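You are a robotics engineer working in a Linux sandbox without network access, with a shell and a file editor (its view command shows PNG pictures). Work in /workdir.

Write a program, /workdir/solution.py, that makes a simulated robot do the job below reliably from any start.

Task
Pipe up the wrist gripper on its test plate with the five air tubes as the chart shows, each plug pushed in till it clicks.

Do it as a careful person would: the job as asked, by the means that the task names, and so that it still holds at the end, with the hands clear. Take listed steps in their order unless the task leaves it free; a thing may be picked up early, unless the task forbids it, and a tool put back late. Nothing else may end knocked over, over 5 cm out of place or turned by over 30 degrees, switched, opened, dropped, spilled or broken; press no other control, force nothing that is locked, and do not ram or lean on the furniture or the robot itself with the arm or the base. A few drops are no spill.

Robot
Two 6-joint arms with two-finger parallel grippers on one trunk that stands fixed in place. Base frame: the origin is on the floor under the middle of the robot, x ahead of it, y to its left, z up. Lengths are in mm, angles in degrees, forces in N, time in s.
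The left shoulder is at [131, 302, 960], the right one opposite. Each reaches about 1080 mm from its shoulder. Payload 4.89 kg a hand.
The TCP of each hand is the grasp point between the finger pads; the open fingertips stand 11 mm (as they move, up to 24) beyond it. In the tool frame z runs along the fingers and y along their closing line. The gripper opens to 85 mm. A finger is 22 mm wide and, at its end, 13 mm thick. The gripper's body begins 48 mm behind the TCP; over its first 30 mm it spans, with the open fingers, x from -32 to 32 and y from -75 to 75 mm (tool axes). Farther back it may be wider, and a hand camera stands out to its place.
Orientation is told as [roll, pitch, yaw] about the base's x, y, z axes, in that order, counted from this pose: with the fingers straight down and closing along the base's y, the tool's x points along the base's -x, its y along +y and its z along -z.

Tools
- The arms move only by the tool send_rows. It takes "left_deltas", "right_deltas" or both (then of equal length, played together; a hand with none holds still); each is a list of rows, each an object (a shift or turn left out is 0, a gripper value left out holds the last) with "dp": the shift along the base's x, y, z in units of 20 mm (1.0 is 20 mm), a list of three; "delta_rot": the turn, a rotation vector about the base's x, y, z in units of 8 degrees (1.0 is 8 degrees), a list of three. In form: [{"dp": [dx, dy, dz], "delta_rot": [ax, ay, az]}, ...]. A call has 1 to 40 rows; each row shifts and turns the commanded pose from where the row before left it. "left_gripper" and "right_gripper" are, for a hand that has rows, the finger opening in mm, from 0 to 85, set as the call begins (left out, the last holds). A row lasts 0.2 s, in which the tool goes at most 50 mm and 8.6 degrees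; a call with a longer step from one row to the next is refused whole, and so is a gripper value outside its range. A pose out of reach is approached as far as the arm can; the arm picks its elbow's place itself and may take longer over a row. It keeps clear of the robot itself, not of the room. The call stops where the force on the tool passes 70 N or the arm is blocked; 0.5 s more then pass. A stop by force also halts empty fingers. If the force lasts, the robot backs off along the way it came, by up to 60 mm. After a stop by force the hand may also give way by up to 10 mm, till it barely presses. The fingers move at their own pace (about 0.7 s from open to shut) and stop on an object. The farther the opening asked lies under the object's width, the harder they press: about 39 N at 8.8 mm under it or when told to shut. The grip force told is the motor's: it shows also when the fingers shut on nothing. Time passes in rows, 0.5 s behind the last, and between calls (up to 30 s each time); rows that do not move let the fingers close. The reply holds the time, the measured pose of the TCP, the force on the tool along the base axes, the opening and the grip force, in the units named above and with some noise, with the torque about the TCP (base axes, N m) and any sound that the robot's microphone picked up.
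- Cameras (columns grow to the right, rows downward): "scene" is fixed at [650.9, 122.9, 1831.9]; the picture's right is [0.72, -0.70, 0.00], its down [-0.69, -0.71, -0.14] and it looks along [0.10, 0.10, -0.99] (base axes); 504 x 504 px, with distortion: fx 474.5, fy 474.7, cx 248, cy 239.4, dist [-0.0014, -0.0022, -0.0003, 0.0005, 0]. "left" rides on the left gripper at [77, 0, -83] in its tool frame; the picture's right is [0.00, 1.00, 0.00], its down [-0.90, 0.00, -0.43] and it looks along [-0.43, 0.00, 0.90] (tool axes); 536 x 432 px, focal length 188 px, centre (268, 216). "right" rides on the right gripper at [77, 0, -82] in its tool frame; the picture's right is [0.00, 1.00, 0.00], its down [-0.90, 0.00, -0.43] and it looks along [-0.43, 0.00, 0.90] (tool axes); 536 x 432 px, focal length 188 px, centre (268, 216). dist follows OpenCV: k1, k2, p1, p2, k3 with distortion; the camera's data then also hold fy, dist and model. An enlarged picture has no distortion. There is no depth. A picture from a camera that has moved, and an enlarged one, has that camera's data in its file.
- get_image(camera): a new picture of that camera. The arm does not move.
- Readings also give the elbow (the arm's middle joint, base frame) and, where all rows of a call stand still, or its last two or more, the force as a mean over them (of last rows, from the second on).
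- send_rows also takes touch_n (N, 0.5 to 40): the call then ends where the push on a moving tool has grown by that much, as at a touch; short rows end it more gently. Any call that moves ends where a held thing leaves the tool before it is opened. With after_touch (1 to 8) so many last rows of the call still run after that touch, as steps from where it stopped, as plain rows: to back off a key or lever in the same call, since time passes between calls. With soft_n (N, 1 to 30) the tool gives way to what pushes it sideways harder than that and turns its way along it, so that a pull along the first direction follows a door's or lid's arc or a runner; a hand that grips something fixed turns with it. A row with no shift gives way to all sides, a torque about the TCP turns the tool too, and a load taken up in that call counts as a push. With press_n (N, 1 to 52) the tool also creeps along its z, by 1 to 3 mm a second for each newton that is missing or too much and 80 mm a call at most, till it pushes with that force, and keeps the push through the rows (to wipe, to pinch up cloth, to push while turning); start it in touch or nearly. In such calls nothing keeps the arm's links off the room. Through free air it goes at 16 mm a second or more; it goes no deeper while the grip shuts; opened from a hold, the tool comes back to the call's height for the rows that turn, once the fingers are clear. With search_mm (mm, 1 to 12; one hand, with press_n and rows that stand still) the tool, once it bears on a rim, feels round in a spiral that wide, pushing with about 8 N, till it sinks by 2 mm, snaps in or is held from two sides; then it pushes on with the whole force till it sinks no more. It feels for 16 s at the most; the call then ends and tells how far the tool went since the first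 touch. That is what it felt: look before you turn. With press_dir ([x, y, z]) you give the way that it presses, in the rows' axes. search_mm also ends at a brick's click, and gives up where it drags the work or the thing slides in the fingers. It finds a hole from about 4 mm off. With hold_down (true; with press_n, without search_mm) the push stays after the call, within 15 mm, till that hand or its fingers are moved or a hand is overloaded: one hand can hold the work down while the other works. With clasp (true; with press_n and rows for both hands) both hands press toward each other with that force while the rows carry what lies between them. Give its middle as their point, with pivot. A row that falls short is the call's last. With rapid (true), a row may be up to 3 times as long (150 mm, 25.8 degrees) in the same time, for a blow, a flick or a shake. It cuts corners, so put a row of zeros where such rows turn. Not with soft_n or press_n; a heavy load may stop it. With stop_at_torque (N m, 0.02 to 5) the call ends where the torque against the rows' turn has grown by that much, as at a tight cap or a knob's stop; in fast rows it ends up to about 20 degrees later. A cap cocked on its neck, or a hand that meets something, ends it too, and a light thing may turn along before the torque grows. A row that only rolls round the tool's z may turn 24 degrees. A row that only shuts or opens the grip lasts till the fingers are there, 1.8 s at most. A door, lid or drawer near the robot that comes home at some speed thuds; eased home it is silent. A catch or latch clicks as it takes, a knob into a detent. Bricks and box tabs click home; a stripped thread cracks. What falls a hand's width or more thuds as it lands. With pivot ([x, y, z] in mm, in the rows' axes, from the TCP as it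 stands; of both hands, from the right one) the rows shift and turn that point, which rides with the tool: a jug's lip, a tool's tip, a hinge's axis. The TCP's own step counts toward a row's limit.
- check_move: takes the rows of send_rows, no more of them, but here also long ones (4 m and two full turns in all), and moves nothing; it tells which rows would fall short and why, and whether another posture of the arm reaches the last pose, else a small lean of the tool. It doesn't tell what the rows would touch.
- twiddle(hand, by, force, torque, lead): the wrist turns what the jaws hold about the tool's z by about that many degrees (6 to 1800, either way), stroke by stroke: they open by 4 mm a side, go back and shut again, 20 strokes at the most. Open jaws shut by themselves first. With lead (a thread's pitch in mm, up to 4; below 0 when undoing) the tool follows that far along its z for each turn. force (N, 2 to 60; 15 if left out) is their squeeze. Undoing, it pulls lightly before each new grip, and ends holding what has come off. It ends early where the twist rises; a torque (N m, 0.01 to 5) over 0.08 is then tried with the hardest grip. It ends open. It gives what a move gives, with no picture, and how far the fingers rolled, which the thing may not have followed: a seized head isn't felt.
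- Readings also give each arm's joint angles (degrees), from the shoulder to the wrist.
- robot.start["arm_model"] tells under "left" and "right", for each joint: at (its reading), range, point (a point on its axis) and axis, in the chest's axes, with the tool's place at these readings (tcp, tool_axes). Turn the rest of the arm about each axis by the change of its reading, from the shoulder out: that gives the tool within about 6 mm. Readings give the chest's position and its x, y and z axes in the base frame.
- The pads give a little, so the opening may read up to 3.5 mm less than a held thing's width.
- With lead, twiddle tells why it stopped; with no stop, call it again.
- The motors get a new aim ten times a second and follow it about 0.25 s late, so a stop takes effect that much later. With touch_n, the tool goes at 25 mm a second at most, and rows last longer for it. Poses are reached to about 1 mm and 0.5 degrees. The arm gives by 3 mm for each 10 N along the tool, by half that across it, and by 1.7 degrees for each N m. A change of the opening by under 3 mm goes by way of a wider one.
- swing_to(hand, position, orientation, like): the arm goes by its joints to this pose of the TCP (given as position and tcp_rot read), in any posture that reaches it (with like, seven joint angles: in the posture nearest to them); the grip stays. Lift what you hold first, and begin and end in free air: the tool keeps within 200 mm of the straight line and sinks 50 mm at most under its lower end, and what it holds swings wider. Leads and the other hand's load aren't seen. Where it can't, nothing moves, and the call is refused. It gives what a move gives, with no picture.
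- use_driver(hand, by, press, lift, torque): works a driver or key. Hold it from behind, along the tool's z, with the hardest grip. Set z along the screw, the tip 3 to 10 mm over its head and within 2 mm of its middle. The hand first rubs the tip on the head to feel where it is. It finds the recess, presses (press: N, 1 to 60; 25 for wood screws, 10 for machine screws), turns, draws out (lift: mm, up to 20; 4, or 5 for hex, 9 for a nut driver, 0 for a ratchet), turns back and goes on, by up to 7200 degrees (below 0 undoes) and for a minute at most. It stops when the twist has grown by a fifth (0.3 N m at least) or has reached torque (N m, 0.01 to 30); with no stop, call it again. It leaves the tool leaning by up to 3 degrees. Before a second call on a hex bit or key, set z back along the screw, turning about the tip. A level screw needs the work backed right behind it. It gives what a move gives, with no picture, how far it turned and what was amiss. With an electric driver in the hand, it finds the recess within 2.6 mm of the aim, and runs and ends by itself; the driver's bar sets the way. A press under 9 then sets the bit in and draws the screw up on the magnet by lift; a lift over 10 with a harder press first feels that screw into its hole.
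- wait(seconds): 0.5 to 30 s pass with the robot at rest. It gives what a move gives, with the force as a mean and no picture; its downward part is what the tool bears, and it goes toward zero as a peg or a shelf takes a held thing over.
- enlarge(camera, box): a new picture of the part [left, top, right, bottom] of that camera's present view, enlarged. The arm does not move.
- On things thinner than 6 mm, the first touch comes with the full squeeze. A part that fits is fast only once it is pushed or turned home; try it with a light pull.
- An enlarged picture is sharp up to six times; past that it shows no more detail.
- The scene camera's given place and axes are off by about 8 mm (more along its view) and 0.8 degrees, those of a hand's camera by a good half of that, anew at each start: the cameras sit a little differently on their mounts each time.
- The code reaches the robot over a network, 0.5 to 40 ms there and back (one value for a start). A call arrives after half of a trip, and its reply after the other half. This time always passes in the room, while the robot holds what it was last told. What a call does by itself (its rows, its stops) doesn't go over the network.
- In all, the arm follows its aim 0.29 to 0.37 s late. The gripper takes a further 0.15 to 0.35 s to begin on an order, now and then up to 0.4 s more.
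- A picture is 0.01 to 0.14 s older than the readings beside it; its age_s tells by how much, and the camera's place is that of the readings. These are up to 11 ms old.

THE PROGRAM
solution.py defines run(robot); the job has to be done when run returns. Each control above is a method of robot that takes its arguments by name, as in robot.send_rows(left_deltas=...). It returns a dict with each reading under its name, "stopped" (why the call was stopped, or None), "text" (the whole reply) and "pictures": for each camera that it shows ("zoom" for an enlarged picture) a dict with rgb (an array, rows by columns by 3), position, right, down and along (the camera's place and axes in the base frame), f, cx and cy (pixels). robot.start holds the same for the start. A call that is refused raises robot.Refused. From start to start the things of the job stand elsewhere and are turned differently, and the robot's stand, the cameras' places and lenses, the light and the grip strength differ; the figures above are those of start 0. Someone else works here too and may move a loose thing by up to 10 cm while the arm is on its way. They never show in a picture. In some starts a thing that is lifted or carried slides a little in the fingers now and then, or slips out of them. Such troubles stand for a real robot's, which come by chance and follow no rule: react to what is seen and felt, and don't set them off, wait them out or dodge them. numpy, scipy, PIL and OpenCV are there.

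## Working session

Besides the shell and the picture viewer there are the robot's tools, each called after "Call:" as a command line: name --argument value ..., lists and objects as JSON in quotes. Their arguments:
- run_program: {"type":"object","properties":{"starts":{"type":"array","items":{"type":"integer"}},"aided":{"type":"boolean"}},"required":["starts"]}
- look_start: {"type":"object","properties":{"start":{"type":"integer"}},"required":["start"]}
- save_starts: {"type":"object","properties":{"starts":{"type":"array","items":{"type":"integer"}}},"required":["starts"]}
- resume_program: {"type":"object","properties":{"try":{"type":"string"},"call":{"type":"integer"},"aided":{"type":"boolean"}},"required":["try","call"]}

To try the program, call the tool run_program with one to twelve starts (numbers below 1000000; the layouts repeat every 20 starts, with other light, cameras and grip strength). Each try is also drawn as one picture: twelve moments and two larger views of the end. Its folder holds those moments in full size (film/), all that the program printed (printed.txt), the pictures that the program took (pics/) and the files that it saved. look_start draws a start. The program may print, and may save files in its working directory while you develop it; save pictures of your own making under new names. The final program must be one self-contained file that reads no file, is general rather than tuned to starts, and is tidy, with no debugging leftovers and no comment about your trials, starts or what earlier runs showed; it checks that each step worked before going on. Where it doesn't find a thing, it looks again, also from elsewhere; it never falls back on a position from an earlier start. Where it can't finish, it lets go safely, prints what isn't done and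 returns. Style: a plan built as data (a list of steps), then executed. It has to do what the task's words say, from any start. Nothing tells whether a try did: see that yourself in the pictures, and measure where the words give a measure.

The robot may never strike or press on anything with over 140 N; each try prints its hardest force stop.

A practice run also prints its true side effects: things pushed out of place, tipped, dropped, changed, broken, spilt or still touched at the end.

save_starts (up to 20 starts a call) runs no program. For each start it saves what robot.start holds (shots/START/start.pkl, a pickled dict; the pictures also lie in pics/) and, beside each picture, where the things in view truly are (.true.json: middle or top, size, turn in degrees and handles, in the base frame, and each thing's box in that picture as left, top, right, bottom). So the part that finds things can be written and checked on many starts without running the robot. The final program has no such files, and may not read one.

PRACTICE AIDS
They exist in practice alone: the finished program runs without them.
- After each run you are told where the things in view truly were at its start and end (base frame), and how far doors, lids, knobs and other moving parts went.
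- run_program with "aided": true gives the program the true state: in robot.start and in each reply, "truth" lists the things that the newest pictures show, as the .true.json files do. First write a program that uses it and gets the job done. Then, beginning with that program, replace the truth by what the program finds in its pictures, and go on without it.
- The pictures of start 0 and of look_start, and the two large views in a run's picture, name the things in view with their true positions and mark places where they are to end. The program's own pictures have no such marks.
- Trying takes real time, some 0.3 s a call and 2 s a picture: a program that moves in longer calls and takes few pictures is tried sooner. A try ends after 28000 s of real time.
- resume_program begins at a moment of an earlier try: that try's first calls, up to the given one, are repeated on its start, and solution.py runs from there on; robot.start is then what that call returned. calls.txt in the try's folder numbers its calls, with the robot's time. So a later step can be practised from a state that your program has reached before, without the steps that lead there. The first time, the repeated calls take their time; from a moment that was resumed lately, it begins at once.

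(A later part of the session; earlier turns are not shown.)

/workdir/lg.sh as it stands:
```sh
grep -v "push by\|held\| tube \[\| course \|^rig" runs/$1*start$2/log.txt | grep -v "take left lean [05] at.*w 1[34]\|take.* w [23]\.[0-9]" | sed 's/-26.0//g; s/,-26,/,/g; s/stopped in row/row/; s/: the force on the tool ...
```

Call:
run_program --starts '[140,141,143,144,145,146,147,148,149,150,154,156]' --aided true

```text
start 140: the program ran to its end; ended at 780 s after 480 calls; force stops 0; side effects: none; picture: runs/035_start140/film.png
truly, at the start (base frame, mm): blue air tube middle [732.0, 520.0, 743.0]; blue tube plug middle [818.0, 548.0, 747.0], turned -84.0 degrees; blue tube plug middle [822.0, 510.0, 747.0], turned -84.0 degrees; red air tube middle [864.0, 475.0, 743.0]; red tube plug middle [988.0, 495.0, 747.0], turned -90.0 degrees; red tube plug middle [988.0, 457.0, 747.0], turned -90.0 degrees; yellow air tube middle [725.0, 432.0, 743.0]; yellow tube plug middle [847.0, 403.0, 747.0], turned -112.0 degrees; yellow tube plug middle [833.0, 367.0, 747.0], turned -112.0 degrees; green air tube middle [860.0, -14.0, 745.0]; green tube plug middle [981.0, 19.0, 747.0], turned -87.0 degrees; green tube plug middle [995.0, -24.0, 747.0], turned -87.0 degrees; black air tube middle [878.0, -56.0, 744.0]; black tube plug middle [1011.0, -96.0, 747.0], turned -114.0 degrees; black tube plug middle [986.0, -130.0, 747.0], turned -109.0 degrees; white element middle [725.0, -265.0, 776.0], turned -90.0 degrees
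truly, at the end (base frame, mm): blue air tube middle [811.0, 253.0, 824.0]; blue tube plug middle [892.0, 228.0, 840.0], turned -91.0 degrees; blue tube plug middle [892.0, 286.0, 840.0], turned -90.0 degrees; red air tube middle [755.0, 209.0, 777.0]; red tube plug middle [892.0, 190.0, 840.0], turned -90.0 degrees; red tube plug middle [808.0, 134.0, 773.0], turned -90.0 degrees; yellow air tube middle [755.0, 168.0, 776.0]; yellow tube plug middle [892.0, 152.0, 840.0], turned -90.0 degrees; yellow tube plug middle [808.0, 92.0, 773.0], turned -90.0 degrees; green air tube middle [741.0, 162.0, 775.0]; green tube plug middle [808.0, 226.0, 773.0], turned -90.0 degrees; green tube plug middle [892.0, 114.0, 840.0], turned -90.0 degrees; black air tube middle [747.0, 132.0, 783.0]; black tube plug middle [808.0, 268.0, 773.0], turned -90.0 degrees; black tube plug middle [892.0, 76.0, 840.0], turned -90.0 degrees; star knob middle [745.0, -380.0, 887.0], turned -90.0 degrees
[218s n13] REACH left [np.float64(17.001506732845574), np.float64(-217.96557802209048), 230.0] [  20.5 -219.4  153.7]
[218s n13] Taking the green tube: the fingers met something on the way down.
[405s n30] The green tube to C: the plug slipped out of the fingers.
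[592s n43] The red tube to A: the plug slipped out of the fingers.
clicked 10 heard 10 real 1039 cpu 65

start 141: the program ran to its end; ended at 721 s after 477 calls; force stops 0; side effects: none; picture: runs/035_start141/film.png
truly, at the start (base frame, mm): blue air tube middle [913.0, 427.0, 743.0]; blue tube plug middle [1004.0, 435.0, 747.0], turned -97.0 degrees; blue tube plug middle [999.0, 397.0, 747.0], turned -97.0 degrees; red air tube middle [773.0, 419.0, 743.0]; red tube plug middle [888.0, 472.0, 747.0], turned -73.0 degrees; red tube plug middle [897.0, 435.0, 747.0], turned -82.0 degrees; yellow air tube middle [763.0, 366.0, 744.0]; yellow tube plug middle [887.0, 379.0, 747.0], turned -88.0 degrees; yellow tube plug middle [888.0, 352.0, 747.0], turned -90.0 degrees; green air tube middle [658.0, 48.0, 744.0]; green tube plug middle [777.0, -8.0, 747.0], turned -124.0 degrees; green tube plug middle [755.0, -37.0, 747.0], turned -122.0 degrees; black air tube middle [714.0, -4.0, 743.0]; black tube plug middle [835.0, -68.0, 747.0], turned -128.0 degrees; black tube plug middle [810.0, -97.0, 747.0], turned -120.0 degrees; white element middle [725.0, -265.0, 776.0], turned -90.0 degrees
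truly, at the end (base frame, mm): blue air tube middle [811.0, 253.0, 827.0]; blue tube plug middle [892.0, 228.0, 840.0], turned -89.0 degrees; blue tube plug middle [892.0, 286.0, 840.0], turned -90.0 degrees; red air tube middle [754.0, 207.0, 777.0]; red tube plug middle [892.0, 190.0, 840.0], turned -90.0 degrees; red tube plug middle [808.0, 134.0, 773.0], turned -90.0 degrees; yellow air tube middle [755.0, 167.0, 776.0]; yellow tube plug middle [892.0, 152.0, 840.0], turned -90.0 degrees; yellow tube plug middle [808.0, 92.0, 773.0], turned -90.0 degrees; green air tube middle [745.0, 130.0, 776.0]; green tube plug middle [808.0, 226.0, 773.0], turned -90.0 degrees; green tube plug middle [892.0, 114.0, 840.0], turned -90.0 degrees; black air tube middle [739.0, 142.0, 776.0]; black tube plug middle [808.0, 268.0, 773.0], turned -90.0 degrees; black tube plug middle [892.0, 76.0, 840.0], turned -90.0 degrees; star knob middle [745.0, -380.0, 887.0], turned -90.0 degrees
[248s n19] Taking the green tube: the fingers met something on the way down.
[311s n25] The green tube to LEFT GRIP: the plug slipped out of the fingers.
[452s n36] The black tube to LEFT OPEN: the plug slipped out of the fingers.
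clicked 10 heard 10 real 1001 cpu 50

start 143: the program ran to its end; ended at 868 s after 552 calls; force stops 0; side effects: none; picture: runs/035_start143/film.png
truly, at the start (base frame, mm): blue air tube middle [882.0, 494.0, 743.0]; blue tube plug middle [969.0, 469.0, 747.0], turned -118.0 degrees; blue tube plug middle [951.0, 436.0, 747.0], turned -118.0 degrees; red air tube middle [844.0, 409.0, 743.0]; red tube plug middle [959.0, 388.0, 747.0], turned -92.0 degrees; red tube plug middle [958.0, 350.0, 747.0], turned -92.0 degrees; yellow air tube middle [708.0, 354.0, 743.0]; yellow tube plug middle [828.0, 393.0, 747.0], turned -80.0 degrees; yellow tube plug middle [834.0, 355.0, 747.0], turned -80.0 degrees; green air tube middle [682.0, -86.0, 743.0]; green tube plug middle [783.0, -4.0, 747.0], turned -59.0 degrees; green tube plug middle [803.0, -37.0, 747.0], turned -59.0 degrees; black air tube middle [806.0, -193.0, 743.0]; black tube plug middle [910.0, -114.0, 747.0], turned -62.0 degrees; black tube plug middle [928.0, -148.0, 747.0], turned -62.0 degrees; white element middle [725.0, -265.0, 776.0], turned -90.0 degrees
truly, at the end (base frame, mm): blue air tube middle [811.0, 253.0, 824.0]; blue tube plug middle [892.0, 228.0, 840.0], turned -91.0 degrees; blue tube plug middle [892.0, 286.0, 840.0], turned -90.0 degrees; red air tube middle [764.0, 221.0, 778.0]; red tube plug middle [892.0, 190.0, 840.0], turned -90.0 degrees; red tube plug middle [808.0, 134.0, 773.0], turned -90.0 degrees; yellow air tube middle [753.0, 167.0, 776.0]; yellow tube plug middle [892.0, 152.0, 840.0], turned -90.0 degrees; yellow tube plug middle [808.0, 92.0, 773.0], turned -90.0 degrees; green air tube middle [743.0, 133.0, 776.0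]; green tube plug middle [808.0, 226.0, 773.0], turned -90.0 degrees; green tube plug middle [892.0, 114.0, 840.0], turned -90.0 degrees; black air tube middle [736.0, 147.0, 774.0]; black tube plug middle [808.0, 268.0, 773.0], turned -90.0 degrees; black tube plug middle [892.0, 76.0, 840.0], turned -90.0 degrees; star knob middle [745.0, -380.0, 887.0], turned -90.0 degrees
[251s n16] The yellow tube to B: the plug slipped out of the fingers.
[502s n35] The green tube to C: the plug slipped out of the fingers.
clicked 10 heard 10 real 1115 cpu 50

start 144: the program ran to its end; ended at 861 s after 568 calls; force stops 0; side effects: none; picture: runs/035_start144/film.png
truly, at the start (base frame, mm): blue air tube middle [914.0, 458.0, 743.0]; blue tube plug middle [999.0, 488.0, 747.0], turned -83.0 degrees; blue tube plug middle [1004.0, 450.0, 747.0], turned -83.0 degrees; red air tube middle [639.0, 481.0, 742.0]; red tube plug middle [763.0, 463.0, 747.0], turned -107.0 degrees; red tube plug middle [752.0, 427.0, 747.0], turned -107.0 degrees; yellow air tube middle [822.0, 394.0, 743.0]; yellow tube plug middle [941.0, 433.0, 747.0], turned -80.0 degrees; yellow tube plug middle [948.0, 396.0, 747.0], turned -80.0 degrees; green air tube middle [858.0, -49.0, 743.0]; green tube plug middle [981.0, -5.0, 747.0], turned -79.0 degrees; green tube plug middle [988.0, -42.0, 747.0], turned -79.0 degrees; black air tube middle [749.0, -108.0, 743.0]; black tube plug middle [884.0, -105.0, 747.0], turned -97.0 degrees; black tube plug middle [880.0, -143.0, 747.0], turned -97.0 degrees; knurled collet nut middle [680.0, 704.0, 753.0], turned 180.0 degrees
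truly, at the end (base frame, mm): blue air tube middle [811.0, 253.0, 827.0]; blue tube plug middle [892.0, 228.0, 840.0], turned -90.0 degrees; blue tube plug middle [892.0, 286.0, 840.0], turned -90.0 degrees; red air tube middle [754.0, 208.0, 778.0]; red tube plug middle [892.0, 190.0, 840.0], turned -90.0 degrees; red tube plug middle [808.0, 134.0, 773.0], turned -90.0 degrees; yellow air tube middle [750.0, 160.0, 775.0]; yellow tube plug middle [892.0, 152.0, 840.0], turned -90.0 degrees; yellow tube plug middle [808.0, 92.0, 773.0], turned -90.0 degrees; green air tube middle [744.0, 131.0, 776.0]; green tube plug middle [808.0, 226.0, 773.0], turned -90.0 degrees; green tube plug middle [892.0, 114.0, 840.0], turned -90.0 degrees; black air tube middle [739.0, 143.0, 776.0]; black tube plug middle [808.0, 268.0, 773.0], turned -90.0 degrees; black tube plug middle [892.0, 76.0, 840.0], turned -90.0 degrees; star knob middle [745.0, -380.0, 887.0], turned -90.0 degrees
[243s n15] The yellow tube to B: the plug slipped out of the fingers.
[763s n57] The blue tube to P: the plug slipped out of the fingers.
clicked 10 heard 10 real 1096 cpu 56

start 145: the program ran to its end; ended at 837 s after 531 calls; force stops 0; side effects: none; picture: runs/035_start145/film.png
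truly, at the start (base frame, mm): blue air tube middle [799.0, 549.0, 743.0]; blue tube plug middle [889.0, 561.0, 747.0], turned -95.0 degrees; blue tube plug middle [885.0, 523.0, 747.0], turned -95.0 degrees; red air tube middle [834.0, 391.0, 743.0]; red tube plug middle [959.0, 405.0, 747.0], turned -93.0 degrees; red tube plug middle [957.0, 367.0, 747.0], turned -93.0 degrees; yellow air tube middle [699.0, 327.0, 743.0]; yellow tube plug middle [808.0, 389.0, 747.0], turned -67.0 degrees; yellow tube plug middle [822.0, 354.0, 747.0], turned -69.0 degrees; green air tube middle [665.0, 33.0, 743.0]; green tube plug middle [794.0, 14.0, 747.0], turned -107.0 degrees; green tube plug middle [783.0, -23.0, 747.0], turned -107.0 degrees; black air tube middle [877.0, -166.0, 743.0]; black tube plug middle [994.0, -98.0, 747.0], turned -68.0 degrees; black tube plug middle [1009.0, -133.0, 747.0], turned -68.0 degrees; white element middle [725.0, -265.0, 776.0], turned -90.0 degrees
truly, at the end (base frame, mm): blue air tube middle [811.0, 253.0, 825.0]; blue tube plug middle [892.0, 228.0, 840.0], turned -90.0 degrees; blue tube plug middle [892.0, 286.0, 840.0], turned -90.0 degrees; red air tube middle [754.0, 211.0, 775.0]; red tube plug middle [892.0, 190.0, 840.0], turned -90.0 degrees; red tube plug middle [808.0, 134.0, 773.0], turned -90.0 degrees; yellow air tube middle [752.0, 164.0, 776.0]; yellow tube plug middle [892.0, 152.0, 840.0], turned -90.0 degrees; yellow tube plug middle [808.0, 92.0, 773.0], turned -90.0 degrees; green air tube middle [744.0, 130.0, 777.0]; green tube plug middle [808.0, 226.0, 773.0], turned -90.0 degrees; green tube plug middle [892.0, 114.0, 840.0], turned -90.0 degrees; black air tube middle [738.0, 142.0, 776.0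]; black tube plug middle [808.0, 268.0, 773.0], turned -90.0 degrees; black tube plug middle [892.0, 76.0, 840.0], turned -90.0 degrees; filter canister middle [745.0, -380.0, 827.0], turned -90.0 degrees
[375s n33] The yellow tube to B: the plug slipped out of the fingers.
[451s n40] The green tube to LEFT GRIP: the plug slipped out of the fingers.
clicked 10 heard 10 real 1105 cpu 66

start 146: the program ran to its end; ended at 717 s after 466 calls; force stops 0; side effects: none; picture: runs/035_start146/film.png
truly, at the start (base frame, mm): blue air tube middle [885.0, 565.0, 743.0]; blue tube plug middle [975.0, 577.0, 747.0], turned -95.0 degrees; blue tube plug middle [972.0, 539.0, 747.0], turned -95.0 degrees; red air tube middle [855.0, 511.0, 743.0]; red tube plug middle [977.0, 478.0, 747.0], turned -114.0 degrees; red tube plug middle [961.0, 443.0, 747.0], turned -114.0 degrees; yellow air tube middle [718.0, 415.0, 743.0]; yellow tube plug middle [841.0, 442.0, 747.0], turned -86.0 degrees; yellow tube plug middle [843.0, 404.0, 747.0], turned -86.0 degrees; green air tube middle [635.0, 178.0, 742.0]; green tube plug middle [762.0, 148.0, 747.0], turned -112.0 degrees; green tube plug middle [748.0, 112.0, 747.0], turned -112.0 degrees; black air tube middle [895.0, -92.0, 743.0]; black tube plug middle [1015.0, -29.0, 747.0], turned -70.0 degrees; black tube plug middle [1028.0, -64.0, 747.0], turned -70.0 degrees; white element middle [725.0, -215.0, 776.0], turned -90.0 degrees
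truly, at the end (base frame, mm): blue air tube middle [811.0, 303.0, 825.0]; blue tube plug middle [892.0, 278.0, 840.0], turned -91.0 degrees; blue tube plug middle [892.0, 336.0, 840.0], turned -90.0 degrees; red air tube middle [754.0, 259.0, 777.0]; red tube plug middle [892.0, 240.0, 840.0], turned -90.0 degrees; red tube plug middle [808.0, 184.0, 773.0], turned -90.0 degrees; yellow air tube middle [757.0, 223.0, 773.0]; yellow tube plug middle [892.0, 202.0, 840.0], turned -92.0 degrees; yellow tube plug middle [808.0, 142.0, 773.0], turned -90.0 degrees; green air tube middle [744.0, 181.0, 776.0]; green tube plug middle [808.0, 276.0, 773.0], turned -90.0 degrees; green tube plug middle [892.0, 164.0, 840.0], turned -90.0 degrees; black air tube middle [739.0, 192.0, 776.0]; black tube plug middle [808.0, 318.0, 773.0], turned -90.0 degrees; black tube plug middle [892.0, 126.0, 840.0], turned -90.0 degrees; filter canister middle [745.0, -330.0, 827.0], turned -90.0 degrees
[522s n33] The red tube to A: the plug slipped out of the fingers.
[612s n41] The blue tube to AIR: the plug slipped out of the fingers.
clicked 10 heard 10 real 937 cpu 43

start 147: the program crashed; ended at 770 s after 504 calls; force stops 0; side effects: none; picture: runs/035_start147/film.png
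truly, at the start (base frame, mm): blue air tube middle [750.0, 544.0, 743.0]; blue tube plug middle [838.0, 564.0, 747.0], turned -89.0 degrees; blue tube plug middle [839.0, 526.0, 747.0], turned -89.0 degrees; red air tube middle [861.0, 418.0, 743.0]; red tube plug middle [970.0, 394.0, 747.0], turned -88.0 degrees; red tube plug middle [971.0, 356.0, 747.0], turned -88.0 degrees; yellow air tube middle [761.0, 387.0, 743.0]; yellow tube plug middle [886.0, 390.0, 747.0], turned -97.0 degrees; yellow tube plug middle [882.0, 352.0, 747.0], turned -97.0 degrees; green air tube middle [827.0, -34.0, 743.0]; green tube plug middle [953.0, 0.0, 747.0], turned -83.0 degrees; green tube plug middle [958.0, -38.0, 747.0], turned -83.0 degrees; black air tube middle [755.0, -195.0, 743.0]; black tube plug middle [861.0, -114.0, 747.0], turned -54.0 degrees; black tube plug middle [883.0, -145.0, 747.0], turned -54.0 degrees; white element middle [725.0, -265.0, 776.0], turned -90.0 degrees
truly, at the end (base frame, mm): blue air tube middle [807.0, 286.0, 821.0]; blue tube plug middle [876.0, 240.0, 800.0], turned -138.0 degrees; blue tube plug middle [892.0, 286.0, 840.0], turned -90.0 degrees; red air tube middle [773.0, 231.0, 782.0]; red tube plug middle [892.0, 190.0, 840.0], turned -90.0 degrees; red tube plug middle [808.0, 134.0, 773.0], turned -90.0 degrees; yellow air tube middle [752.0, 163.0, 775.0]; yellow tube plug middle [892.0, 152.0, 840.0], turned -90.0 degrees; yellow tube plug middle [808.0, 92.0, 773.0], turned -90.0 degrees; green air tube middle [743.0, 131.0, 776.0]; green tube plug middle [808.0, 226.0, 773.0], turned -90.0 degrees; green tube plug middle [892.0, 114.0, 840.0], turned -90.0 degrees; black air tube middle [737.0, 148.0, 777.0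]; black tube plug middle [808.0, 268.0, 773.0], turned -90.0 degrees; black tube plug middle [892.0, 76.0, 840.0], turned -90.0 degrees; star knob middle [745.0, -380.0, 887.0], turned -90.0 degrees
[601s n45] The red tube to A: the plug slipped out of the fingers.
[726s n56] The blue tube to P: the plug slipped out of the fingers.
Traceback (most recent call last):
  File "solution.py", line 1726, in run
    try: real_run(Spy(robot))
         ~~~~~~~~^^^^^^^^^^^^
  File "solution.py", line 1525, in run
    job.execute(stage)
    ~~~~~~~~~~~^^^^^^^
  File "solution.py", line 1506, in execute
    self.connect(colour, port)
    ~~~~~~~~~~~~^^^^^^^^^^^^^^
  File "solution.py", line 1590, in <lambda>
    old = getattr(cls, name); setattr(cls, name, lambda *a, **k: f(old, *a, **k))
                                                                 ~^^^^^^^^^^^^^^
  File "solution.py", line 1605, in _
    try: old(s, colour, port)
         ~~~^^^^^^^^^^^^^^^^^
  File "solution.py", line 1467, in connect
    plug = self.fetch(colour)
  File "solution.py", line 1298, in fetch
    elif self.untangle(colour, options or plugs, sighting.view, not options, choosy):
         ~~~~~~~~~~~~~^^^^^^^^^^^^^^^^^^^^^^^^^^^^^^^^^^^^^^^^^^^^^^^^^^^^^^^^^^^^^^
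  File "solution.py", line 1282, in untangle
    course = self.free_course(colour, plugs, view)
  File "solution.py", line 1088, in free_course
    legs = [np.r_[leg[0] + np.arange(PLUG_POINTS, 0, -1)[:, None] * (leg[0] - leg[2]) / 2, leg] for leg in legs]
                                                                              ~~~^^^
IndexError: index 2 is out of bounds for axis 0 with size 2

start 148: the program ran to its end; ended at 865 s after 524 calls; force stops 0; side effects: none; picture: runs/035_start148/film.png
truly, at the start (base frame, mm): blue air tube middle [924.0, 448.0, 744.0]; blue tube plug middle [1007.0, 469.0, 747.0], turned -78.0 degrees; blue tube plug middle [1015.0, 431.0, 747.0], turned -78.0 degrees; red air tube middle [803.0, 480.0, 743.0]; red tube plug middle [927.0, 504.0, 747.0], turned -88.0 degrees; red tube plug middle [928.0, 466.0, 747.0], turned -88.0 degrees; yellow air tube middle [783.0, 354.0, 743.0]; yellow tube plug middle [899.0, 401.0, 747.0], turned -76.0 degrees; yellow tube plug middle [908.0, 365.0, 747.0], turned -76.0 degrees; green air tube middle [864.0, 11.0, 743.0]; green tube plug middle [996.0, 17.0, 747.0], turned -104.0 degrees; green tube plug middle [987.0, -19.0, 747.0], turned -104.0 degrees; black air tube middle [805.0, -163.0, 743.0]; black tube plug middle [922.0, -95.0, 747.0], turned -68.0 degrees; black tube plug middle [937.0, -130.0, 747.0], turned -68.0 degrees; white element middle [725.0, -265.0, 776.0], turned -90.0 degrees
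truly, at the end (base frame, mm): blue air tube middle [805.0, 274.0, 811.0]; blue tube plug middle [892.0, 286.0, 840.0], turned 90.0 degrees; blue tube plug middle [835.0, 334.0, 753.0], turned -6.0 degrees; red air tube middle [754.0, 208.0, 777.0]; red tube plug middle [892.0, 190.0, 840.0], turned -90.0 degrees; red tube plug middle [808.0, 134.0, 773.0], turned -90.0 degrees; yellow air tube middle [755.0, 168.0, 775.0]; yellow tube plug middle [892.0, 152.0, 840.0], turned -90.0 degrees; yellow tube plug middle [808.0, 92.0, 773.0], turned -90.0 degrees; green air tube middle [748.0, 124.0, 777.0]; green tube plug middle [808.0, 226.0, 773.0], turned -90.0 degrees; green tube plug middle [892.0, 114.0, 840.0], turned -90.0 degrees; black air tube middle [739.0, 143.0, 775.0]; black tube plug middle [808.0, 268.0, 773.0], turned -90.0 degrees; black tube plug middle [892.0, 76.0, 840.0], turned -90.0 degrees; star knob middle [745.0, -380.0, 887.0], turned -90.0 degrees
[380s n25] The green tube to C: the plug slipped out of the fingers.
[634s n44] The red tube to A: the plug slipped out of the fingers.
[858s n67] blue P no blue plug could be taken
ABORT
clicked 9 heard 9 real 1110 cpu 47

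start 149: the program ran to its end; ended at 853 s after 558 calls; force stops 0; side effects: none; picture: runs/035_start149/film.png
truly, at the start (base frame, mm): blue air tube middle [886.0, 549.0, 743.0]; blue tube plug middle [976.0, 534.0, 747.0], turned -111.0 degrees; blue tube plug middle [962.0, 499.0, 747.0], turned -111.0 degrees; red air tube middle [746.0, 460.0, 743.0]; red tube plug middle [871.0, 471.0, 747.0], turned -94.0 degrees; red tube plug middle [868.0, 433.0, 747.0], turned -94.0 degrees; yellow air tube middle [674.0, 319.0, 743.0]; yellow tube plug middle [774.0, 395.0, 747.0], turned -61.0 degrees; yellow tube plug middle [792.0, 362.0, 747.0], turned -61.0 degrees; green air tube middle [664.0, -35.0, 744.0]; green tube plug middle [791.0, -5.0, 747.0], turned -85.0 degrees; green tube plug middle [794.0, -42.0, 747.0], turned -85.0 degrees; black air tube middle [814.0, -49.0, 743.0]; black tube plug middle [949.0, -35.0, 747.0], turned -92.0 degrees; black tube plug middle [948.0, -73.0, 747.0], turned -92.0 degrees; knurled collet nut middle [680.0, 704.0, 753.0], turned 180.0 degrees
truly, at the end (base frame, mm): blue air tube middle [815.0, 306.0, 780.0]; blue tube plug middle [902.0, 359.0, 747.0], turned -72.0 degrees; blue tube plug middle [892.0, 286.0, 840.0], turned -90.0 degrees; red air tube middle [753.0, 207.0, 777.0]; red tube plug middle [892.0, 190.0, 840.0], turned -90.0 degrees; red tube plug middle [808.0, 134.0, 773.0], turned -90.0 degrees; yellow air tube middle [771.0, 174.0, 772.0]; yellow tube plug middle [892.0, 152.0, 840.0], turned 90.0 degrees; yellow tube plug middle [807.0, 92.0, 773.0], turned -90.0 degrees; green air tube middle [742.0, 134.0, 778.0]; green tube plug middle [808.0, 226.0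, 773.0], turned -90.0 degrees; green tube plug middle [892.0, 114.0, 840.0], turned -90.0 degrees; black air tube middle [739.0, 144.0, 774.0]; black tube plug middle [808.0, 268.0, 773.0], turned -90.0 degrees; black tube plug middle [892.0, 76.0, 840.0], turned -90.0 degrees; star knob middle [745.0, -380.0, 887.0], turned -90.0 degrees
[87s n2] The yellow tube to RIGHT OPEN: the plug slipped out of the fingers.
[493s n37] The black tube to LEFT OPEN: the plug slipped out of the fingers.
[750s n65] Taking the blue tube: the fingers shut to 0.0 mm.
[774s n68] Taking the blue tube: the fingers shut to 0.3 mm.
[849s n98] blue P no blue plug could be taken
ABORT
clicked 9 heard 9 real 1107 cpu 54

start 150: the program ran to its end; ended at 873 s after 574 calls; force stops 0; side effects: none; picture: runs/035_start150/film.png
truly, at the start (base frame, mm): blue air tube middle [692.0, 520.0, 743.0]; blue tube plug middle [780.0, 543.0, 747.0], turned -87.0 degrees; blue tube plug middle [781.0, 505.0, 747.0], turned -87.0 degrees; red air tube middle [770.0, 451.0, 743.0]; red tube plug middle [892.0, 479.0, 747.0], turned -86.0 degrees; red tube plug middle [895.0, 441.0, 747.0], turned -86.0 degrees; yellow air tube middle [883.0, 350.0, 743.0]; yellow tube plug middle [1001.0, 361.0, 747.0], turned -81.0 degrees; yellow tube plug middle [1007.0, 324.0, 747.0], turned -81.0 degrees; green air tube middle [644.0, 162.0, 743.0]; green tube plug middle [766.0, 117.0, 747.0], turned -118.0 degrees; green tube plug middle [748.0, 83.0, 747.0], turned -118.0 degrees; black air tube middle [838.0, -43.0, 743.0]; black tube plug middle [973.0, -58.0, 747.0], turned -105.0 degrees; black tube plug middle [964.0, -95.0, 747.0], turned -105.0 degrees; knurled collet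 nut middle [680.0, 704.0, 753.0], turned 180.0 degrees
truly, at the end (base frame, mm): blue air tube middle [814.0, 300.0, 786.0]; blue tube plug middle [905.0, 339.0, 748.0], turned -71.0 degrees; blue tube plug middle [892.0, 286.0, 839.0], turned -90.0 degrees; red air tube middle [768.0, 223.0, 778.0]; red tube plug middle [892.0, 190.0, 840.0], turned -90.0 degrees; red tube plug middle [808.0, 134.0, 773.0], turned -90.0 degrees; yellow air tube middle [762.0, 176.0, 777.0]; yellow tube plug middle [808.0, 92.0, 773.0], turned -90.0 degrees; yellow tube plug middle [892.0, 152.0, 840.0], turned -90.0 degrees; green air tube middle [745.0, 131.0, 776.0]; green tube plug middle [808.0, 226.0, 773.0], turned -90.0 degrees; green tube plug middle [892.0, 114.0, 840.0], turned -90.0 degrees; black air tube middle [739.0, 134.0, 777.0]; black tube plug middle [808.0, 267.0, 773.0], turned -88.0 degrees; black tube plug middle [892.0, 76.0, 840.0], turned -90.0 degrees; star knob middle [745.0, -380.0, 887.0], turned -90.0 degrees
[286s n16] The yellow tube to B: the plug slipped out of the fingers.
[570s n37] The black tube to D: the plug slipped out of the fingers.
[796s n61] Taking the blue tube: the fingers shut to 0.1 mm.
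[870s n91] blue P no blue plug could be taken
ABORT
clicked 9 heard 9 real 1155 cpu 54

start 154: the program ran to its end; ended at 785 s after 520 calls; force stops 0; side effects: none; picture: runs/035_start154/film.png
truly, at the start (base frame, mm): blue air tube middle [915.0, 459.0, 743.0]; blue tube plug middle [983.0, 457.0, 747.0], turned -72.0 degrees; blue tube plug middle [994.0, 420.0, 747.0], turned -72.0 degrees; red air tube middle [739.0, 465.0, 743.0]; red tube plug middle [864.0, 478.0, 747.0], turned -93.0 degrees; red tube plug middle [862.0, 440.0, 747.0], turned -93.0 degrees; yellow air tube middle [721.0, 381.0, 743.0]; yellow tube plug middle [845.0, 404.0, 747.0], turned -88.0 degrees; yellow tube plug middle [846.0, 366.0, 747.0], turned -88.0 degrees; green air tube middle [637.0, 37.0, 742.0]; green tube plug middle [766.0, 56.0, 747.0], turned -90.0 degrees; green tube plug middle [766.0, 19.0, 747.0], turned -90.0 degrees; black air tube middle [756.0, -83.0, 743.0]; black tube plug middle [892.0, -78.0, 747.0], turned -96.0 degrees; black tube plug middle [888.0, -116.0, 747.0], turned -96.0 degrees; white element middle [725.0, -265.0, 776.0], turned -90.0 degrees
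truly, at the end (base frame, mm): blue air tube middle [814.0, 244.0, 826.0]; blue tube plug middle [892.0, 228.0, 840.0], turned -90.0 degrees; blue tube plug middle [892.0, 286.0, 840.0], turned -90.0 degrees; red air tube middle [754.0, 208.0, 777.0]; red tube plug middle [892.0, 190.0, 840.0], turned -90.0 degrees; red tube plug middle [808.0, 134.0, 773.0], turned -90.0 degrees; yellow air tube middle [761.0, 172.0, 772.0]; yellow tube plug middle [892.0, 152.0, 840.0], turned -90.0 degrees; yellow tube plug middle [807.0, 92.0, 772.0], turned -90.0 degrees; green air tube middle [756.0, 110.0, 783.0]; green tube plug middle [808.0, 226.0, 773.0], turned -90.0 degrees; green tube plug middle [891.0, 114.0, 840.0], turned -91.0 degrees; black air tube middle [739.0, 143.0, 775.0]; black tube plug middle [808.0, 268.0, 773.0], turned -90.0 degrees; black tube plug middle [892.0, 76.0, 840.0], turned -90.0 degrees; star knob middle [745.0, -380.0, 887.0], turned -90.0 degrees
[237s n14] The yellow tube to B: the plug slipped out of the fingers.
[439s n30] The black tube to D: the plug slipped out of the fingers.
clicked 10 heard 10 real 1076 cpu 73

start 156: the program ran to its end; ended at 800 s after 487 calls; force stops 0; side effects: none; picture: runs/035_start156/film.png
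truly, at the start (base frame, mm): blue air tube middle [894.0, 384.0, 743.0]; blue tube plug middle [963.0, 446.0, 747.0], turned -59.0 degrees; blue tube plug middle [979.0, 411.0, 747.0], turned -59.0 degrees; red air tube middle [707.0, 497.0, 743.0]; red tube plug middle [829.0, 468.0, 747.0], turned -112.0 degrees; red tube plug middle [815.0, 433.0, 747.0], turned -112.0 degrees; yellow air tube middle [786.0, 358.0, 743.0]; yellow tube plug middle [898.0, 421.0, 747.0], turned -70.0 degrees; yellow tube plug middle [908.0, 378.0, 747.0], turned -69.0 degrees; green air tube middle [793.0, 4.0, 744.0]; green tube plug middle [924.0, 8.0, 747.0], turned -94.0 degrees; green tube plug middle [920.0, -17.0, 747.0], turned -91.0 degrees; black air tube middle [819.0, -59.0, 744.0]; black tube plug middle [949.0, -100.0, 747.0], turned -112.0 degrees; black tube plug middle [930.0, -134.0, 747.0], turned -119.0 degrees; white element middle [725.0, -265.0, 776.0], turned -90.0 degrees
truly, at the end (base frame, mm): blue air tube middle [725.0, 609.0, 747.0]; blue tube plug middle [773.0, 541.0, 747.0], turned -165.0 degrees; blue tube plug middle [794.0, 558.0, 748.0], turned -116.0 degrees; red air tube middle [754.0, 208.0, 776.0]; red tube plug middle [892.0, 190.0, 840.0], turned -90.0 degrees; red tube plug middle [808.0, 134.0, 773.0], turned -90.0 degrees; yellow air tube middle [758.0, 171.0, 775.0]; yellow tube plug middle [892.0, 152.0, 840.0], turned -90.0 degrees; yellow tube plug middle [808.0, 92.0, 773.0], turned -90.0 degrees; green air tube middle [743.0, 147.0, 774.0]; green tube plug middle [808.0, 226.0, 773.0], turned -90.0 degrees; green tube plug middle [892.0, 114.0, 840.0], turned -90.0 degrees; black air tube middle [754.0, 120.0, 789.0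]; black tube plug middle [808.0, 267.0, 773.0], turned -89.0 degrees; black tube plug middle [892.0, 76.0, 840.0], turned -90.0 degrees; star knob middle [745.0, -380.0, 887.0], turned -90.0 degrees
[639s n47] The black tube to D: the plug slipped out of the fingers.
[796s n70] blue AIR no blue plug could be taken
ABORT
clicked 8 heard 8 real 1119 cpu 58
```

```bash
cd /workdir; for s in 148 149; do echo "== $s"; sh lg.sh 035 $s 170 | sed -n '/^blue AIR/,$p' | head -70; done
```

```text
== 148
blue AIR t 676.7 call 405
 48 over (-39,423,y0,s1.18) (-44,372,y-30,s1.14) | true (-58,423,y179) (-56,380,y152)
 pull 384 blue left cost 197 [-148.1 388.9 -27. ] -> [-181.9 295.6] twist -29 lift 15 plug (-54,314,y-6)
 51 over (-71,292,y-15,s1.05) (-68,268,y-45,s0.96) | true (-82,298,y168) (-80,280,y142)
 pull 887 blue left cost 286 [-159. 322.9 -21. ] -> [-167.2 399.4] twist -2 lift 15 plug (-102,296,y-54)
 54 over (-80,336,y-45,s0.93) (-75,361,y-15,s0.90) | true (-87,364,y150) (-93,348,y131)
 pull 877 blue left cost 574 [-171.1 405. -19. ] -> [-40. 416.7] twist 8 lift 15 plug (44,327,y-56)
 57 over (52,368,y-30,s1.02) (46,347,y-60,s0.96) | true (44,377,y151) (38,361,y128)
 pull 760 blue left cost 82 [-28.7 412.6 -17. ] -> [-81.8 380.2] twist 1 lift 15 plug (7,322,y-38)
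 60 over (12,339,y-30,s1.15) (14,385,y0,s1.11) | true (0,384,y171) (-0,346,y146)
 61 close (16.6,381.6,) y-9 p0.0 | true (16.2,382.0,-26.1) y-9 p0.0 crowd 0.000
blue P t 844.0 call 511
 63 over | true (20,161,-24,y84)
 64 over | true (20,161,-24,y84)
 65 over | true (20,161,-24,y84)
 STRAY 
 66 over | true (20,161,-24,y84)
 67 over | true (20,161,-24,y84)
!! blue P no blue plug could be taken
== 149
blue AIR t 665.2 call 418
 52 over (156,318,y-15,s1.14) (174,350,y-15,s1.02) | true (168,351,y-21) (154,316,y-21)
 53 close (154.1,316.0,) y-22 p0.0 | true (154.4,316.4,) y-21 p0.0 crowd 0.000
blue P t 708.3 call 447
 55 over (108,159,y15,s0.98) | true (103,156,y13)
 pull 0 None
 57 over (108,160,y15,s0.72) | true (103,156,y13)
 58 over | true (103,156,y13)
 59 over | true (103,156,y13)
 STRAY 
 pull 0 None
 61 over | true (103,156,y13)
 62 over | true (103,156,y13)
 63 over | true (103,156,y13)
 STRAY (63,135,24,y9,s0.95)
 pull 527 blue left cost 397 [-22.2 136.9 -15. ] -> [-64.4 152.9] twist 38 lift 15 plug (56,205,y20)
 take left lean 0 at [-22.3 137.4 -1.4] err [-0.1 -0.2 0.3] w 0.0 slack 10.0
!! Taking the blue tube: the fingers shut to 0.0 mm.
 66 over (100,181,y15,s1.22) | true (100,181,y15)
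 pull 191 blue left cost 197 [-27.3 141. -25. ] -> [-55.6 117.3] twist 42 lift 15 plug (73,201,y26)
 take left lean 0 at [-27.7 141.9 -8.9] err [0.4 0.7 3.3] w 0.3 slack 7.5
!! Taking the blue tube: the fingers shut to 0.3 mm.
 69 over (99,181,y15,s1.19) | true (94,182,y18)
 pull 0 None
 71 over (97,181,y15,s1.18) | true (94,182,y18)
 pull 0 None
 73 over (99,182,y15,s1.18) | true (94,182,y18)
 74 over | true (94,182,y18)
 75 over | true (94,182,y18)
 STRAY (58,160,24,y18,s0.95)
 pull 0 None
 77 over (97,182,y15,s1.19) | true (94,182,y18)
 78 over | true (94,182,y18)
 79 over | true (94,182,y18)
 STRAY (58,160,24,y21,s0.95)
 pull 0 None
 81 over (99,182,y15,s1.18) | true (94,182,y18)
 82 over | true (94,182,y18)
 83 over | true (94,182,y18)
 STRAY (52,157,24,y21,s0.95)
 pull 0 None
 85 over (97,182,y15,s1.19) | true (94,182,y18)
 86 over | true (94,182,y18)
 87 over | true (94,182,y18)
 STRAY (59,159,24,y20,s0.95)
 pull 0 None
 89 over (97,181,y15,s1.18) | true (94,182,y18)
 90 over | true (94,182,y18)
 91 over | true (94,182,y18)
 STRAY (56,159,24,y21,s0.95)
 pull 0 None
 93 over (97,181,y15,s1.18) | true (94,182,y18)
 94 over | true (94,182,y18)
 95 over | true (94,182,y18)
 STRAY (59,159,24,y20,s0.95)
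 96 over (99,182,y15,s1.18) | true (94,182,y18)
 97 over | true (94,182,y18)
 pull 0 None
!! blue P no blue plug could be taken
```

```bash
cd /workdir && for s in 150 156 147; do echo "== $s"; sh lg.sh 035 $s 170 | sed -n '/^blue AIR/,$p' | head -50; done
```

```text
== 150
blue AIR t 686.5 call 433
 47 over (-22,324,y0,s1.13) (-26,362,y0,s1.13) | true (-28,364,y3) (-27,326,y3)
 48 close (-26.4,325.3,) y2 p0.0 | true (-26.8,325.9,-26.1) y3 p0.0 crowd 0.000
blue P t 731.4 call 465
 50 over | true (104,155,y13)
 51 over | true (104,155,y13)
 52 over | true (104,155,y13)
 STRAY (60,134,24,y45,s0.95)
 pull 1800 blue left cost 406 [ 3.5 104.3 45. ] -> [ 30.3 306.5] twist 40 lift 65 plug (47,257,y-1)
 STOP 757.3 call 484 row 10 (left hand)
 55 over | true (93,159,y21)
 56 over | true (93,159,y21)
 57 over | true (93,159,y21)
 STRAY 
 58 over (97,159,y15,s1.20) | true (93,159,y21)
 59 over (94,159,y15,s1.12) | true (93,159,y21)
 pull 285 blue left cost 403 [-38. 123.8 -15. ] -> [ -6.1 226.2] twist 23 lift 15 plug (84,200,y16)
 take left lean 0 at [-38.2 124.3 -1.4] err [ 0.2 -0. 1.3] w 0.1 slack 10.0
!! Taking the blue tube: the fingers shut to 0.1 mm.
 62 over | true (97,162,y19)
 63 over | true (97,162,y19)
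 64 over | true (97,162,y19)
 STRAY 
 65 over (100,162,y15,s1.23) | true (97,162,y19)
 66 over (97,162,y15,s1.19) | true (97,162,y19)
 pull 0 None
 68 over | true (97,162,y19)
 69 over | true (97,162,y19)
 70 over | true (97,162,y19)
 STRAY 
 71 over (100,161,y15,s1.24) | true (97,162,y19)
 72 over (99,162,y15,s1.21) | true (97,162,y19)
 pull 0 None
 74 over | true (97,162,y19)
 75 over | true (97,162,y19)
 76 over | true (97,162,y19)
 STRAY 
 77 over (100,161,y15,s1.23) | true (97,162,y19)
 78 over (96,161,y15,s1.19) | true (97,162,y19)
 pull 0 None
 80 over | true (97,162,y19)
 81 over | true (97,162,y19)
 82 over | true (97,162,y19)
 STRAY 
 83 over (100,162,y15,s1.23) | true (97,162,y19)
 84 over (97,161,y15,s1.19) | true (97,162,y19)
 pull 0 None
 86 over | true (97,162,y19)
 87 over | true (97,162,y19)
 88 over | true (97,162,y19)
== 156
blue AIR t 759.6 call 456
 57 over (-40,353,y-75,s1.09) (-15,374,y-30,s1.07) | true (-40,354,y-75) (-14,375,y-26)
 pull 0 None
 59 over (-40,352,y-75,s1.08) (-15,374,y-30,s1.07) | true (-40,354,y-75) (-14,375,y-26)
 60 over | true (-40,354,y-75) (-14,375,y-26)
 pull 0 None
 62 over (-40,352,y-75,s1.09) (-17,375,y-30,s1.07) | true (-40,354,y-75) (-14,375,y-26)
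 63 over | true (-40,354,y-75) (-14,375,y-26)
 64 over | true (-40,354,y-75) (-14,375,y-26)
 STRAY 
 pull 0 None
 66 over (-40,352,y-75,s1.09) (-17,375,y-30,s1.07) | true (-40,354,y-75) (-14,375,y-26)
 67 over | true (-40,354,y-75) (-14,375,y-26)
 68 over | true (-40,354,y-75) (-14,375,y-26)
 STRAY 
 69 over (-40,354,y-75,s1.09) (-14,374,y-30,s1.07) | true (-40,354,y-75) (-14,375,y-26)
 70 over | true (-40,354,y-75) (-14,375,y-26)
!! blue AIR no blue plug could be taken
== 147
blue AIR t 658.6 call 421
 52 over (32,383,y0,s1.19) (33,346,y0,s1.18) | true (29,384,y1) (30,346,y1)
 53 close (29.9,346.7,) y1 p0.0 | true (30.3,346.5,) y1 p0.0 crowd 0.000
blue P t 695.5 call 447
 55 over (1,226,y60,s1.04) | true (-2,226,y69)
 56 close (-2.3,225.2,-25.5) y65 p-4.2 | true (-2.5,225.7,-26.1) y69 p-8.0 crowd 0.002
 DROP at [ 34.9 95.5 110.3]
!! The blue tube to P: the plug slipped out of the fingers.
blue P t 729.5 call 470
 57 over | true (65,55,24,y-48)
 58 over | true (65,55,24,y-48)
 59 over | true (65,55,24,y-48)
 STRAY (27,102,24,y-50,s0.95)
 60 over | true (65,55,24,y-48)
 61 close None | true (65.1,55.0,23.9) y-48 p-23.0 
 62 over | true (65,55,24,y-48)
 63 over | true (65,55,24,y-48)
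 64 over | true (65,55,24,y-48)
 STRAY (45,115,24,y7,s0.95)
 65 close None | true (84.0,106.5,67.0) y0 p0.0 
 66 over | true (65,55,24,y-48)
 67 over | true (65,55,24,y-48)
 68 over | true (65,55,24,y-48)
 STRAY (44,115,24,y8,s0.95)
```

```bash
cd /workdir && for r in 030 031 032 033 034 035; do for d in runs/${r}_start*; do echo -n "$(basename $d): "; grep -A1 "^blue P" $d/log.txt | grep over | head -1 | sed 's/.*| true//; s/,-26,/,/' | tr '\n' ' '; grep -B0 -A12 "^blue P" $d/log.txt | grep -c pull | tr '\n' ' '; grep "BIAS" -B40 $d/log.txt | grep -c "^blue AIR"; done; done 2>/dev/null | paste - - - | cut -c1-200; diff <(sed -n '/def bring/,/def hold_view/p' src_v6/e_job.py) <(sed -n '/def bring/,/def hold_view/p' src/e_job.py)
```

```text
030_start62: 0 0	030_start65: 0 0	030_start67: 0 0
030_start70: 0 0	031_start62: 0 0	031_start65: 0 0
031_start67: 0 0	032_start108:  (2,239,y85) 0 0	032_start113:  (-33,207,-25,y125) 0 0
032_start115:  (16,220,y55) 0 0	032_start121:  (17,217,y60) 0 0	032_start122:  (-1,222,-25,y69) 0 0
032_start123:  (103,159,y15) 1 0	032_start125:  (-11,232,y74) 0 0	032_start126:  (-6,227,y71) 0 0
032_start127:  (-14,230,y75) 0 0	032_start129:  (-1,229,y67) 0 0	032_start130:  (13,229,y62) 0 0
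032_start137:  (3,240,y79) 0 0	033_start140: 0 0	033_start141:  (21,218,y58) 0 0
033_start144: 0 0	033_start146: 0 0	033_start147: 0 0
033_start150: 0 0	033_start151:  (5,234,-27,y75) 0 0	033_start152:  (-0,223,y68) 0 0
033_start154: 0 0	033_start156: 0 0	033_start158:  (-12,187,y-123) 0 0
033_start159:  (-17,199,y-115) 0 0	034_start140:  (-16,226,y76) 0 0	034_start142:  (-4,233,y71) 0 0
034_start143:  (100,168,y20) 1 0	034_start144:  (5,227,-25,y66) 0 0	034_start145: 0 0
034_start146:  (12,227,y62) 0 0	034_start147:  (33,213,-25,y50) 0 0	034_start148:  (-11,171,y-122) 0 0
034_start149:  (-10,225,y73) 0 1	034_start150:  (-16,230,-25,y76) 0 0	034_start154:  (36,223,y73) 0 1
034_start156:  (14,208,y61) 0 1	035_start140:  (-10,226,y73) 0 0	035_start141:  (8,209,y64) 0 0
035_start143:  (11,230,y64) 0 0	035_start144:  (-4,231,y70) 1 0	035_start145:  (-13,228,y74) 0 0
035_start146:  (-5,221,-25,y70) 0 0	035_start147:  (-2,226,y69) 0 0	035_start148:  (20,161,-24,y84) 0 0
035_start149:  (103,156,y13) 2 0	035_start150:  (104,155,y13) 1 0	035_start154:  (39,227,y72) 0 1
035_start156: 0 0		
6c6,7
<         self.carry((*here[:2], max(height, here[2] + 45)), step=15)
---
>         back = min(here[0], 25) if within(here, [ON_RIG]) else here[0]  # out from under the manifold's ports
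>         self.carry((back, here[1], max(height, here[2] + 45)), step=15)
```

```bash
cd /workdir && cat top2.py | head -40; python3 top2.py 035/148:63 035/148:65 035/149:55 035/149:69 035/150:50 035/150:58 035/156:57 035/147:59
```

```text
from dv import *
ims=[]
for a in sys.argv[1:]:
    r,ns=a.split(':')
    for n in ns.split(','):
        f=glob.glob(f'runs/{r.replace("/","*start")}/{int(n):03d}_*.pkl')[0];d=load(f);tag=f[5:-4]+' '+d['colour']
        if 'over' in f or 'course' in f:
            v=V(d['view'] if 'over' in f else d['views'][0]);y=v.position[1];im=topview(v,yr=(y-320,y+320),xr=(-270,230),res=1.6,tag=tag)
            px=lambda p:(int((y+320-p[1])/1.6),int((230-p[0])/1.6))
            for p in d.get('ests',[]): cv2.circle(im,px(P(p).front),3,(255,0,255))
            for c in d.get('courses',[]):
                for q in c: cv2.circle(im,px(v.onto(q,-28)),1,(255,int(np.clip((q[2]+31)*4,0,255)),255))
            ims.append(im)
        else:
            for v in (d.get('views') or [d['view']])[-2:]:
                im=cv2.resize(np.ascontiguousarray(draw(V(v),[P(d.get('est'))])[::-1,::-1]),(400,322),interpolation=cv2.INTER_AREA);cv2.putText(im,tag,(2,12),0,0.4,(255,0,255));ims.append(im)
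mont(ims,'v/a.png',4,1,rot=False)
```

View /workdir/v/a.png

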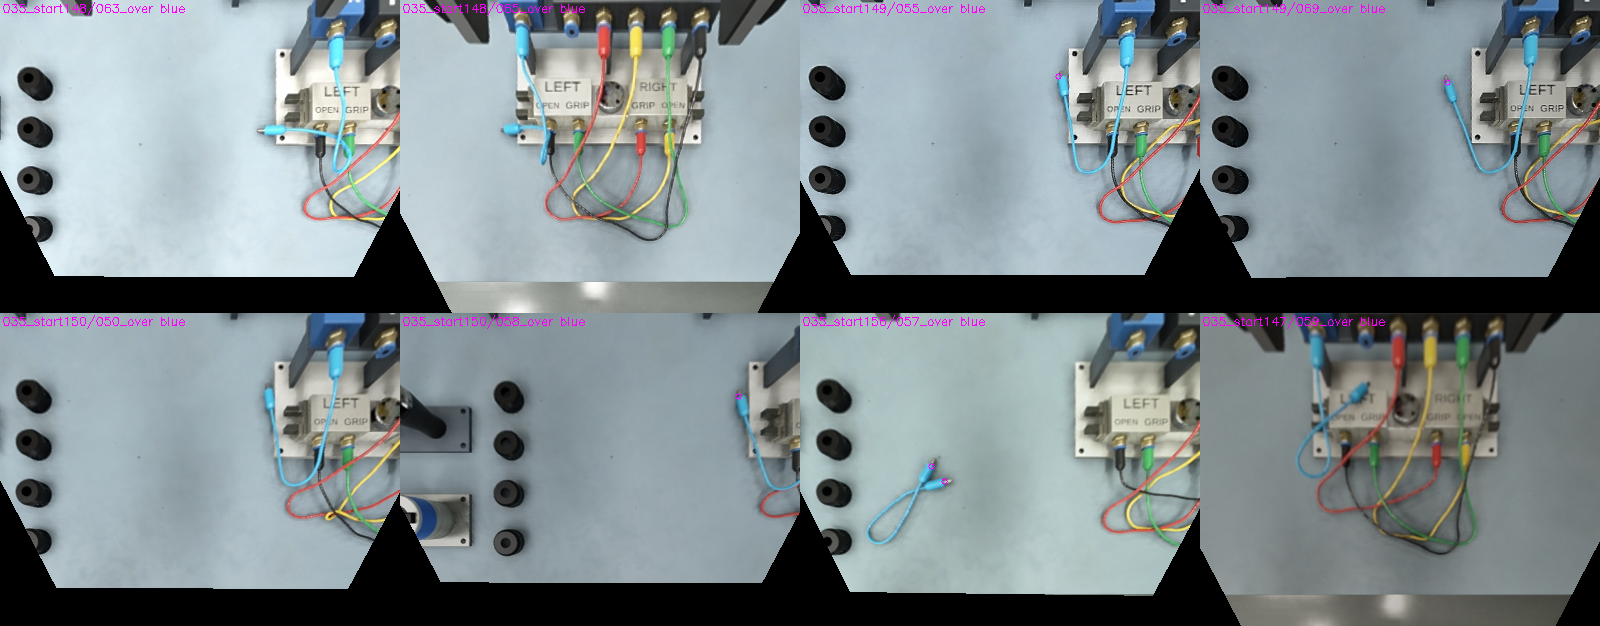

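```bash
cd /workdir && for a in "032 123" "034 143"; do set -- $a; sed -n '/^blue P/,$p' runs/$1*start$2/log.txt | head -14 | cut -c1-170; done; sed -n '/^blue P/,$p' runs/035*start149/log.txt | grep "tube\|course" | head; sed -n '/^blue P/,$p' runs/035*start150/log.txt | grep "tube\|course" | head -6;  python3 top2.py 035/149:56,64,65,67,68,70 035/150:53,60,61,67 035/156:58 035/147:69
```

```text
blue P t 590.5 call 393
   47 over  | true (103,159,-26,y15)
   48 over  | true (96,157,-26,y16)
   49 over (99,158,-26,y15,s1.14) | true (96,157,-26,y16)
   50 over (102,158,-26,y15,s1.05) | true (96,157,-26,y16)
   51 course blue 21 -11
      pull 506 blue left cost 114 [-18.1 134.5 -13. ] -> [-41.6 187.1] twist 16  plug (87,201,-26,y8)
   52 tube [-18.1 134.5 -13. ] 10 (array([-18.2, 135. , -13. ]), np.float64(9.649211087443689))
      take left lean 7 at [-21.  134.5   0.4] err [ 0.   0.7 -0.3] w 0.1 slack 10.0
!! Taking the blue tube: the fingers shut to 0.1 mm.
   53 over (55,220,-26,y45,s1.12) | true (53,220,-26,y47)
   54 close (52.9,219.8,-26.0) y47 p0.0 | true (52.7,220.1,-25.7) y47 p0.0 crowd 0.000
      take left lean 0 at [ 42.3 208.4  -8.5] err [ 0.1 -0.7  0. ] w 13.5 slack 4.8
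   55 held (15.9,0.0,-17.5) y0 p-0.0 | est (15.5,0.2,-17.3) y-0 p-1.5 0.84 | true (15.7,-0.1,-17.5) y0 p-1.0 w 13.5
blue P t 767.4 call 498
   98 over (106,169,-26,y15,s0.97) | true (100,168,-26,y20)
   99 course blue 21 -7
      pull 402 blue left cost 50 [-30.1 147.9  -7. ] -> [-53.4 182.1] twist 41 lift 15 plug (97,207,-26,y22)
   100 tube [-30.1 147.9  -7. ] 10 (array([-30.2, 148.4,  -7. ]), np.float64(10.000000000000057))
      take left lean 0 at [-30.2 148.4  -8.9] err [0.7 1.  0.2] w 3.9 slack 25.5
   101 over (43,252,-26,y60,s1.04) | true (45,251,-26,y52)
   102 close (45.5,250.6,-26.0) y53 p0.0 | true (45.1,250.6,-25.8) y52 p0.0 crowd 0.000
      take left lean 0 at [ 36.1 238.2  -8.5] err [-0.5 -0.1  0.1] w 13.5 slack 4.8
   103 held (15.9,-0.0,-17.6) y0 p0.1 | est (14.7,0.0,-17.1) y0 p-1.4 0.79 | true (15.9,0.1,-17.5) y0 p0.0 w 13.5
      push by 7.7 to [57.7 47.9 85.1] F [-2.2 -1.4  1.5] clicks 9
      push by 11.9 to [69.6 47.8 84.8] F [-21.3   0.8   4.1] clicks 10
   104 gaps {'LEFT OPEN': None, 'LEFT GRIP': 0.4, 'RIGHT GRIP': 0.1, 'RIGHT OPEN': 0.2}
   105 gaps {'AIR': -0.7, 'P': -0.5, 'A': 0.4, 'B': 0.8, 'C': 0.2, 'D': 0.1}
   56 course blue 21 -15
   60 course blue 21 -15
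   64 course blue 21 -11
   65 tube [-22.2 136.9 -15. ] 9 (array([-22.3, 137.4, -15. ]), np.float64(9.000000000000142))
!! Taking the blue tube: the fingers shut to 0.0 mm.
   67 course blue 21 -23
   68 tube [-27.3 141.  -25. ] 21 (array([-27.7, 141.9, -25. ]), np.float64(21.088251849686912))
!! Taking the blue tube: the fingers shut to 0.3 mm.
   70 course blue 21 -19
   72 course blue 21 -23
   53 course blue 21 77
   54 tube [  3.5 104.3  45. ] -2 (array([  3.5, 104.8,  45. ]), np.float64(1.5967671460816746))
   60 course blue 21 -13
   61 tube [-38.  123.8 -15. ] 21 (array([-38.2, 124.3, -15. ]), np.float64(17.448399151534176))
!! Taking the blue tube: the fingers shut to 0.1 mm.
   67 course blue 21 -17Traceback (most recent call last):
  File "/workdir/top2.py", line 6, in <module>
    f=glob.glob(f'runs/{r.replace("/","*start")}/{int(n):03d}_*.pkl')[0];d=load(f);tag=f[5:-4]+' '+d['colour']
      ~~~~~~~~~~~~~~~~~~~~~~~~~~~~~~~~~~~~~~~~~~~~~~~~~~~~~~~~~~~~~~~^^^
IndexError: list index out of range
```

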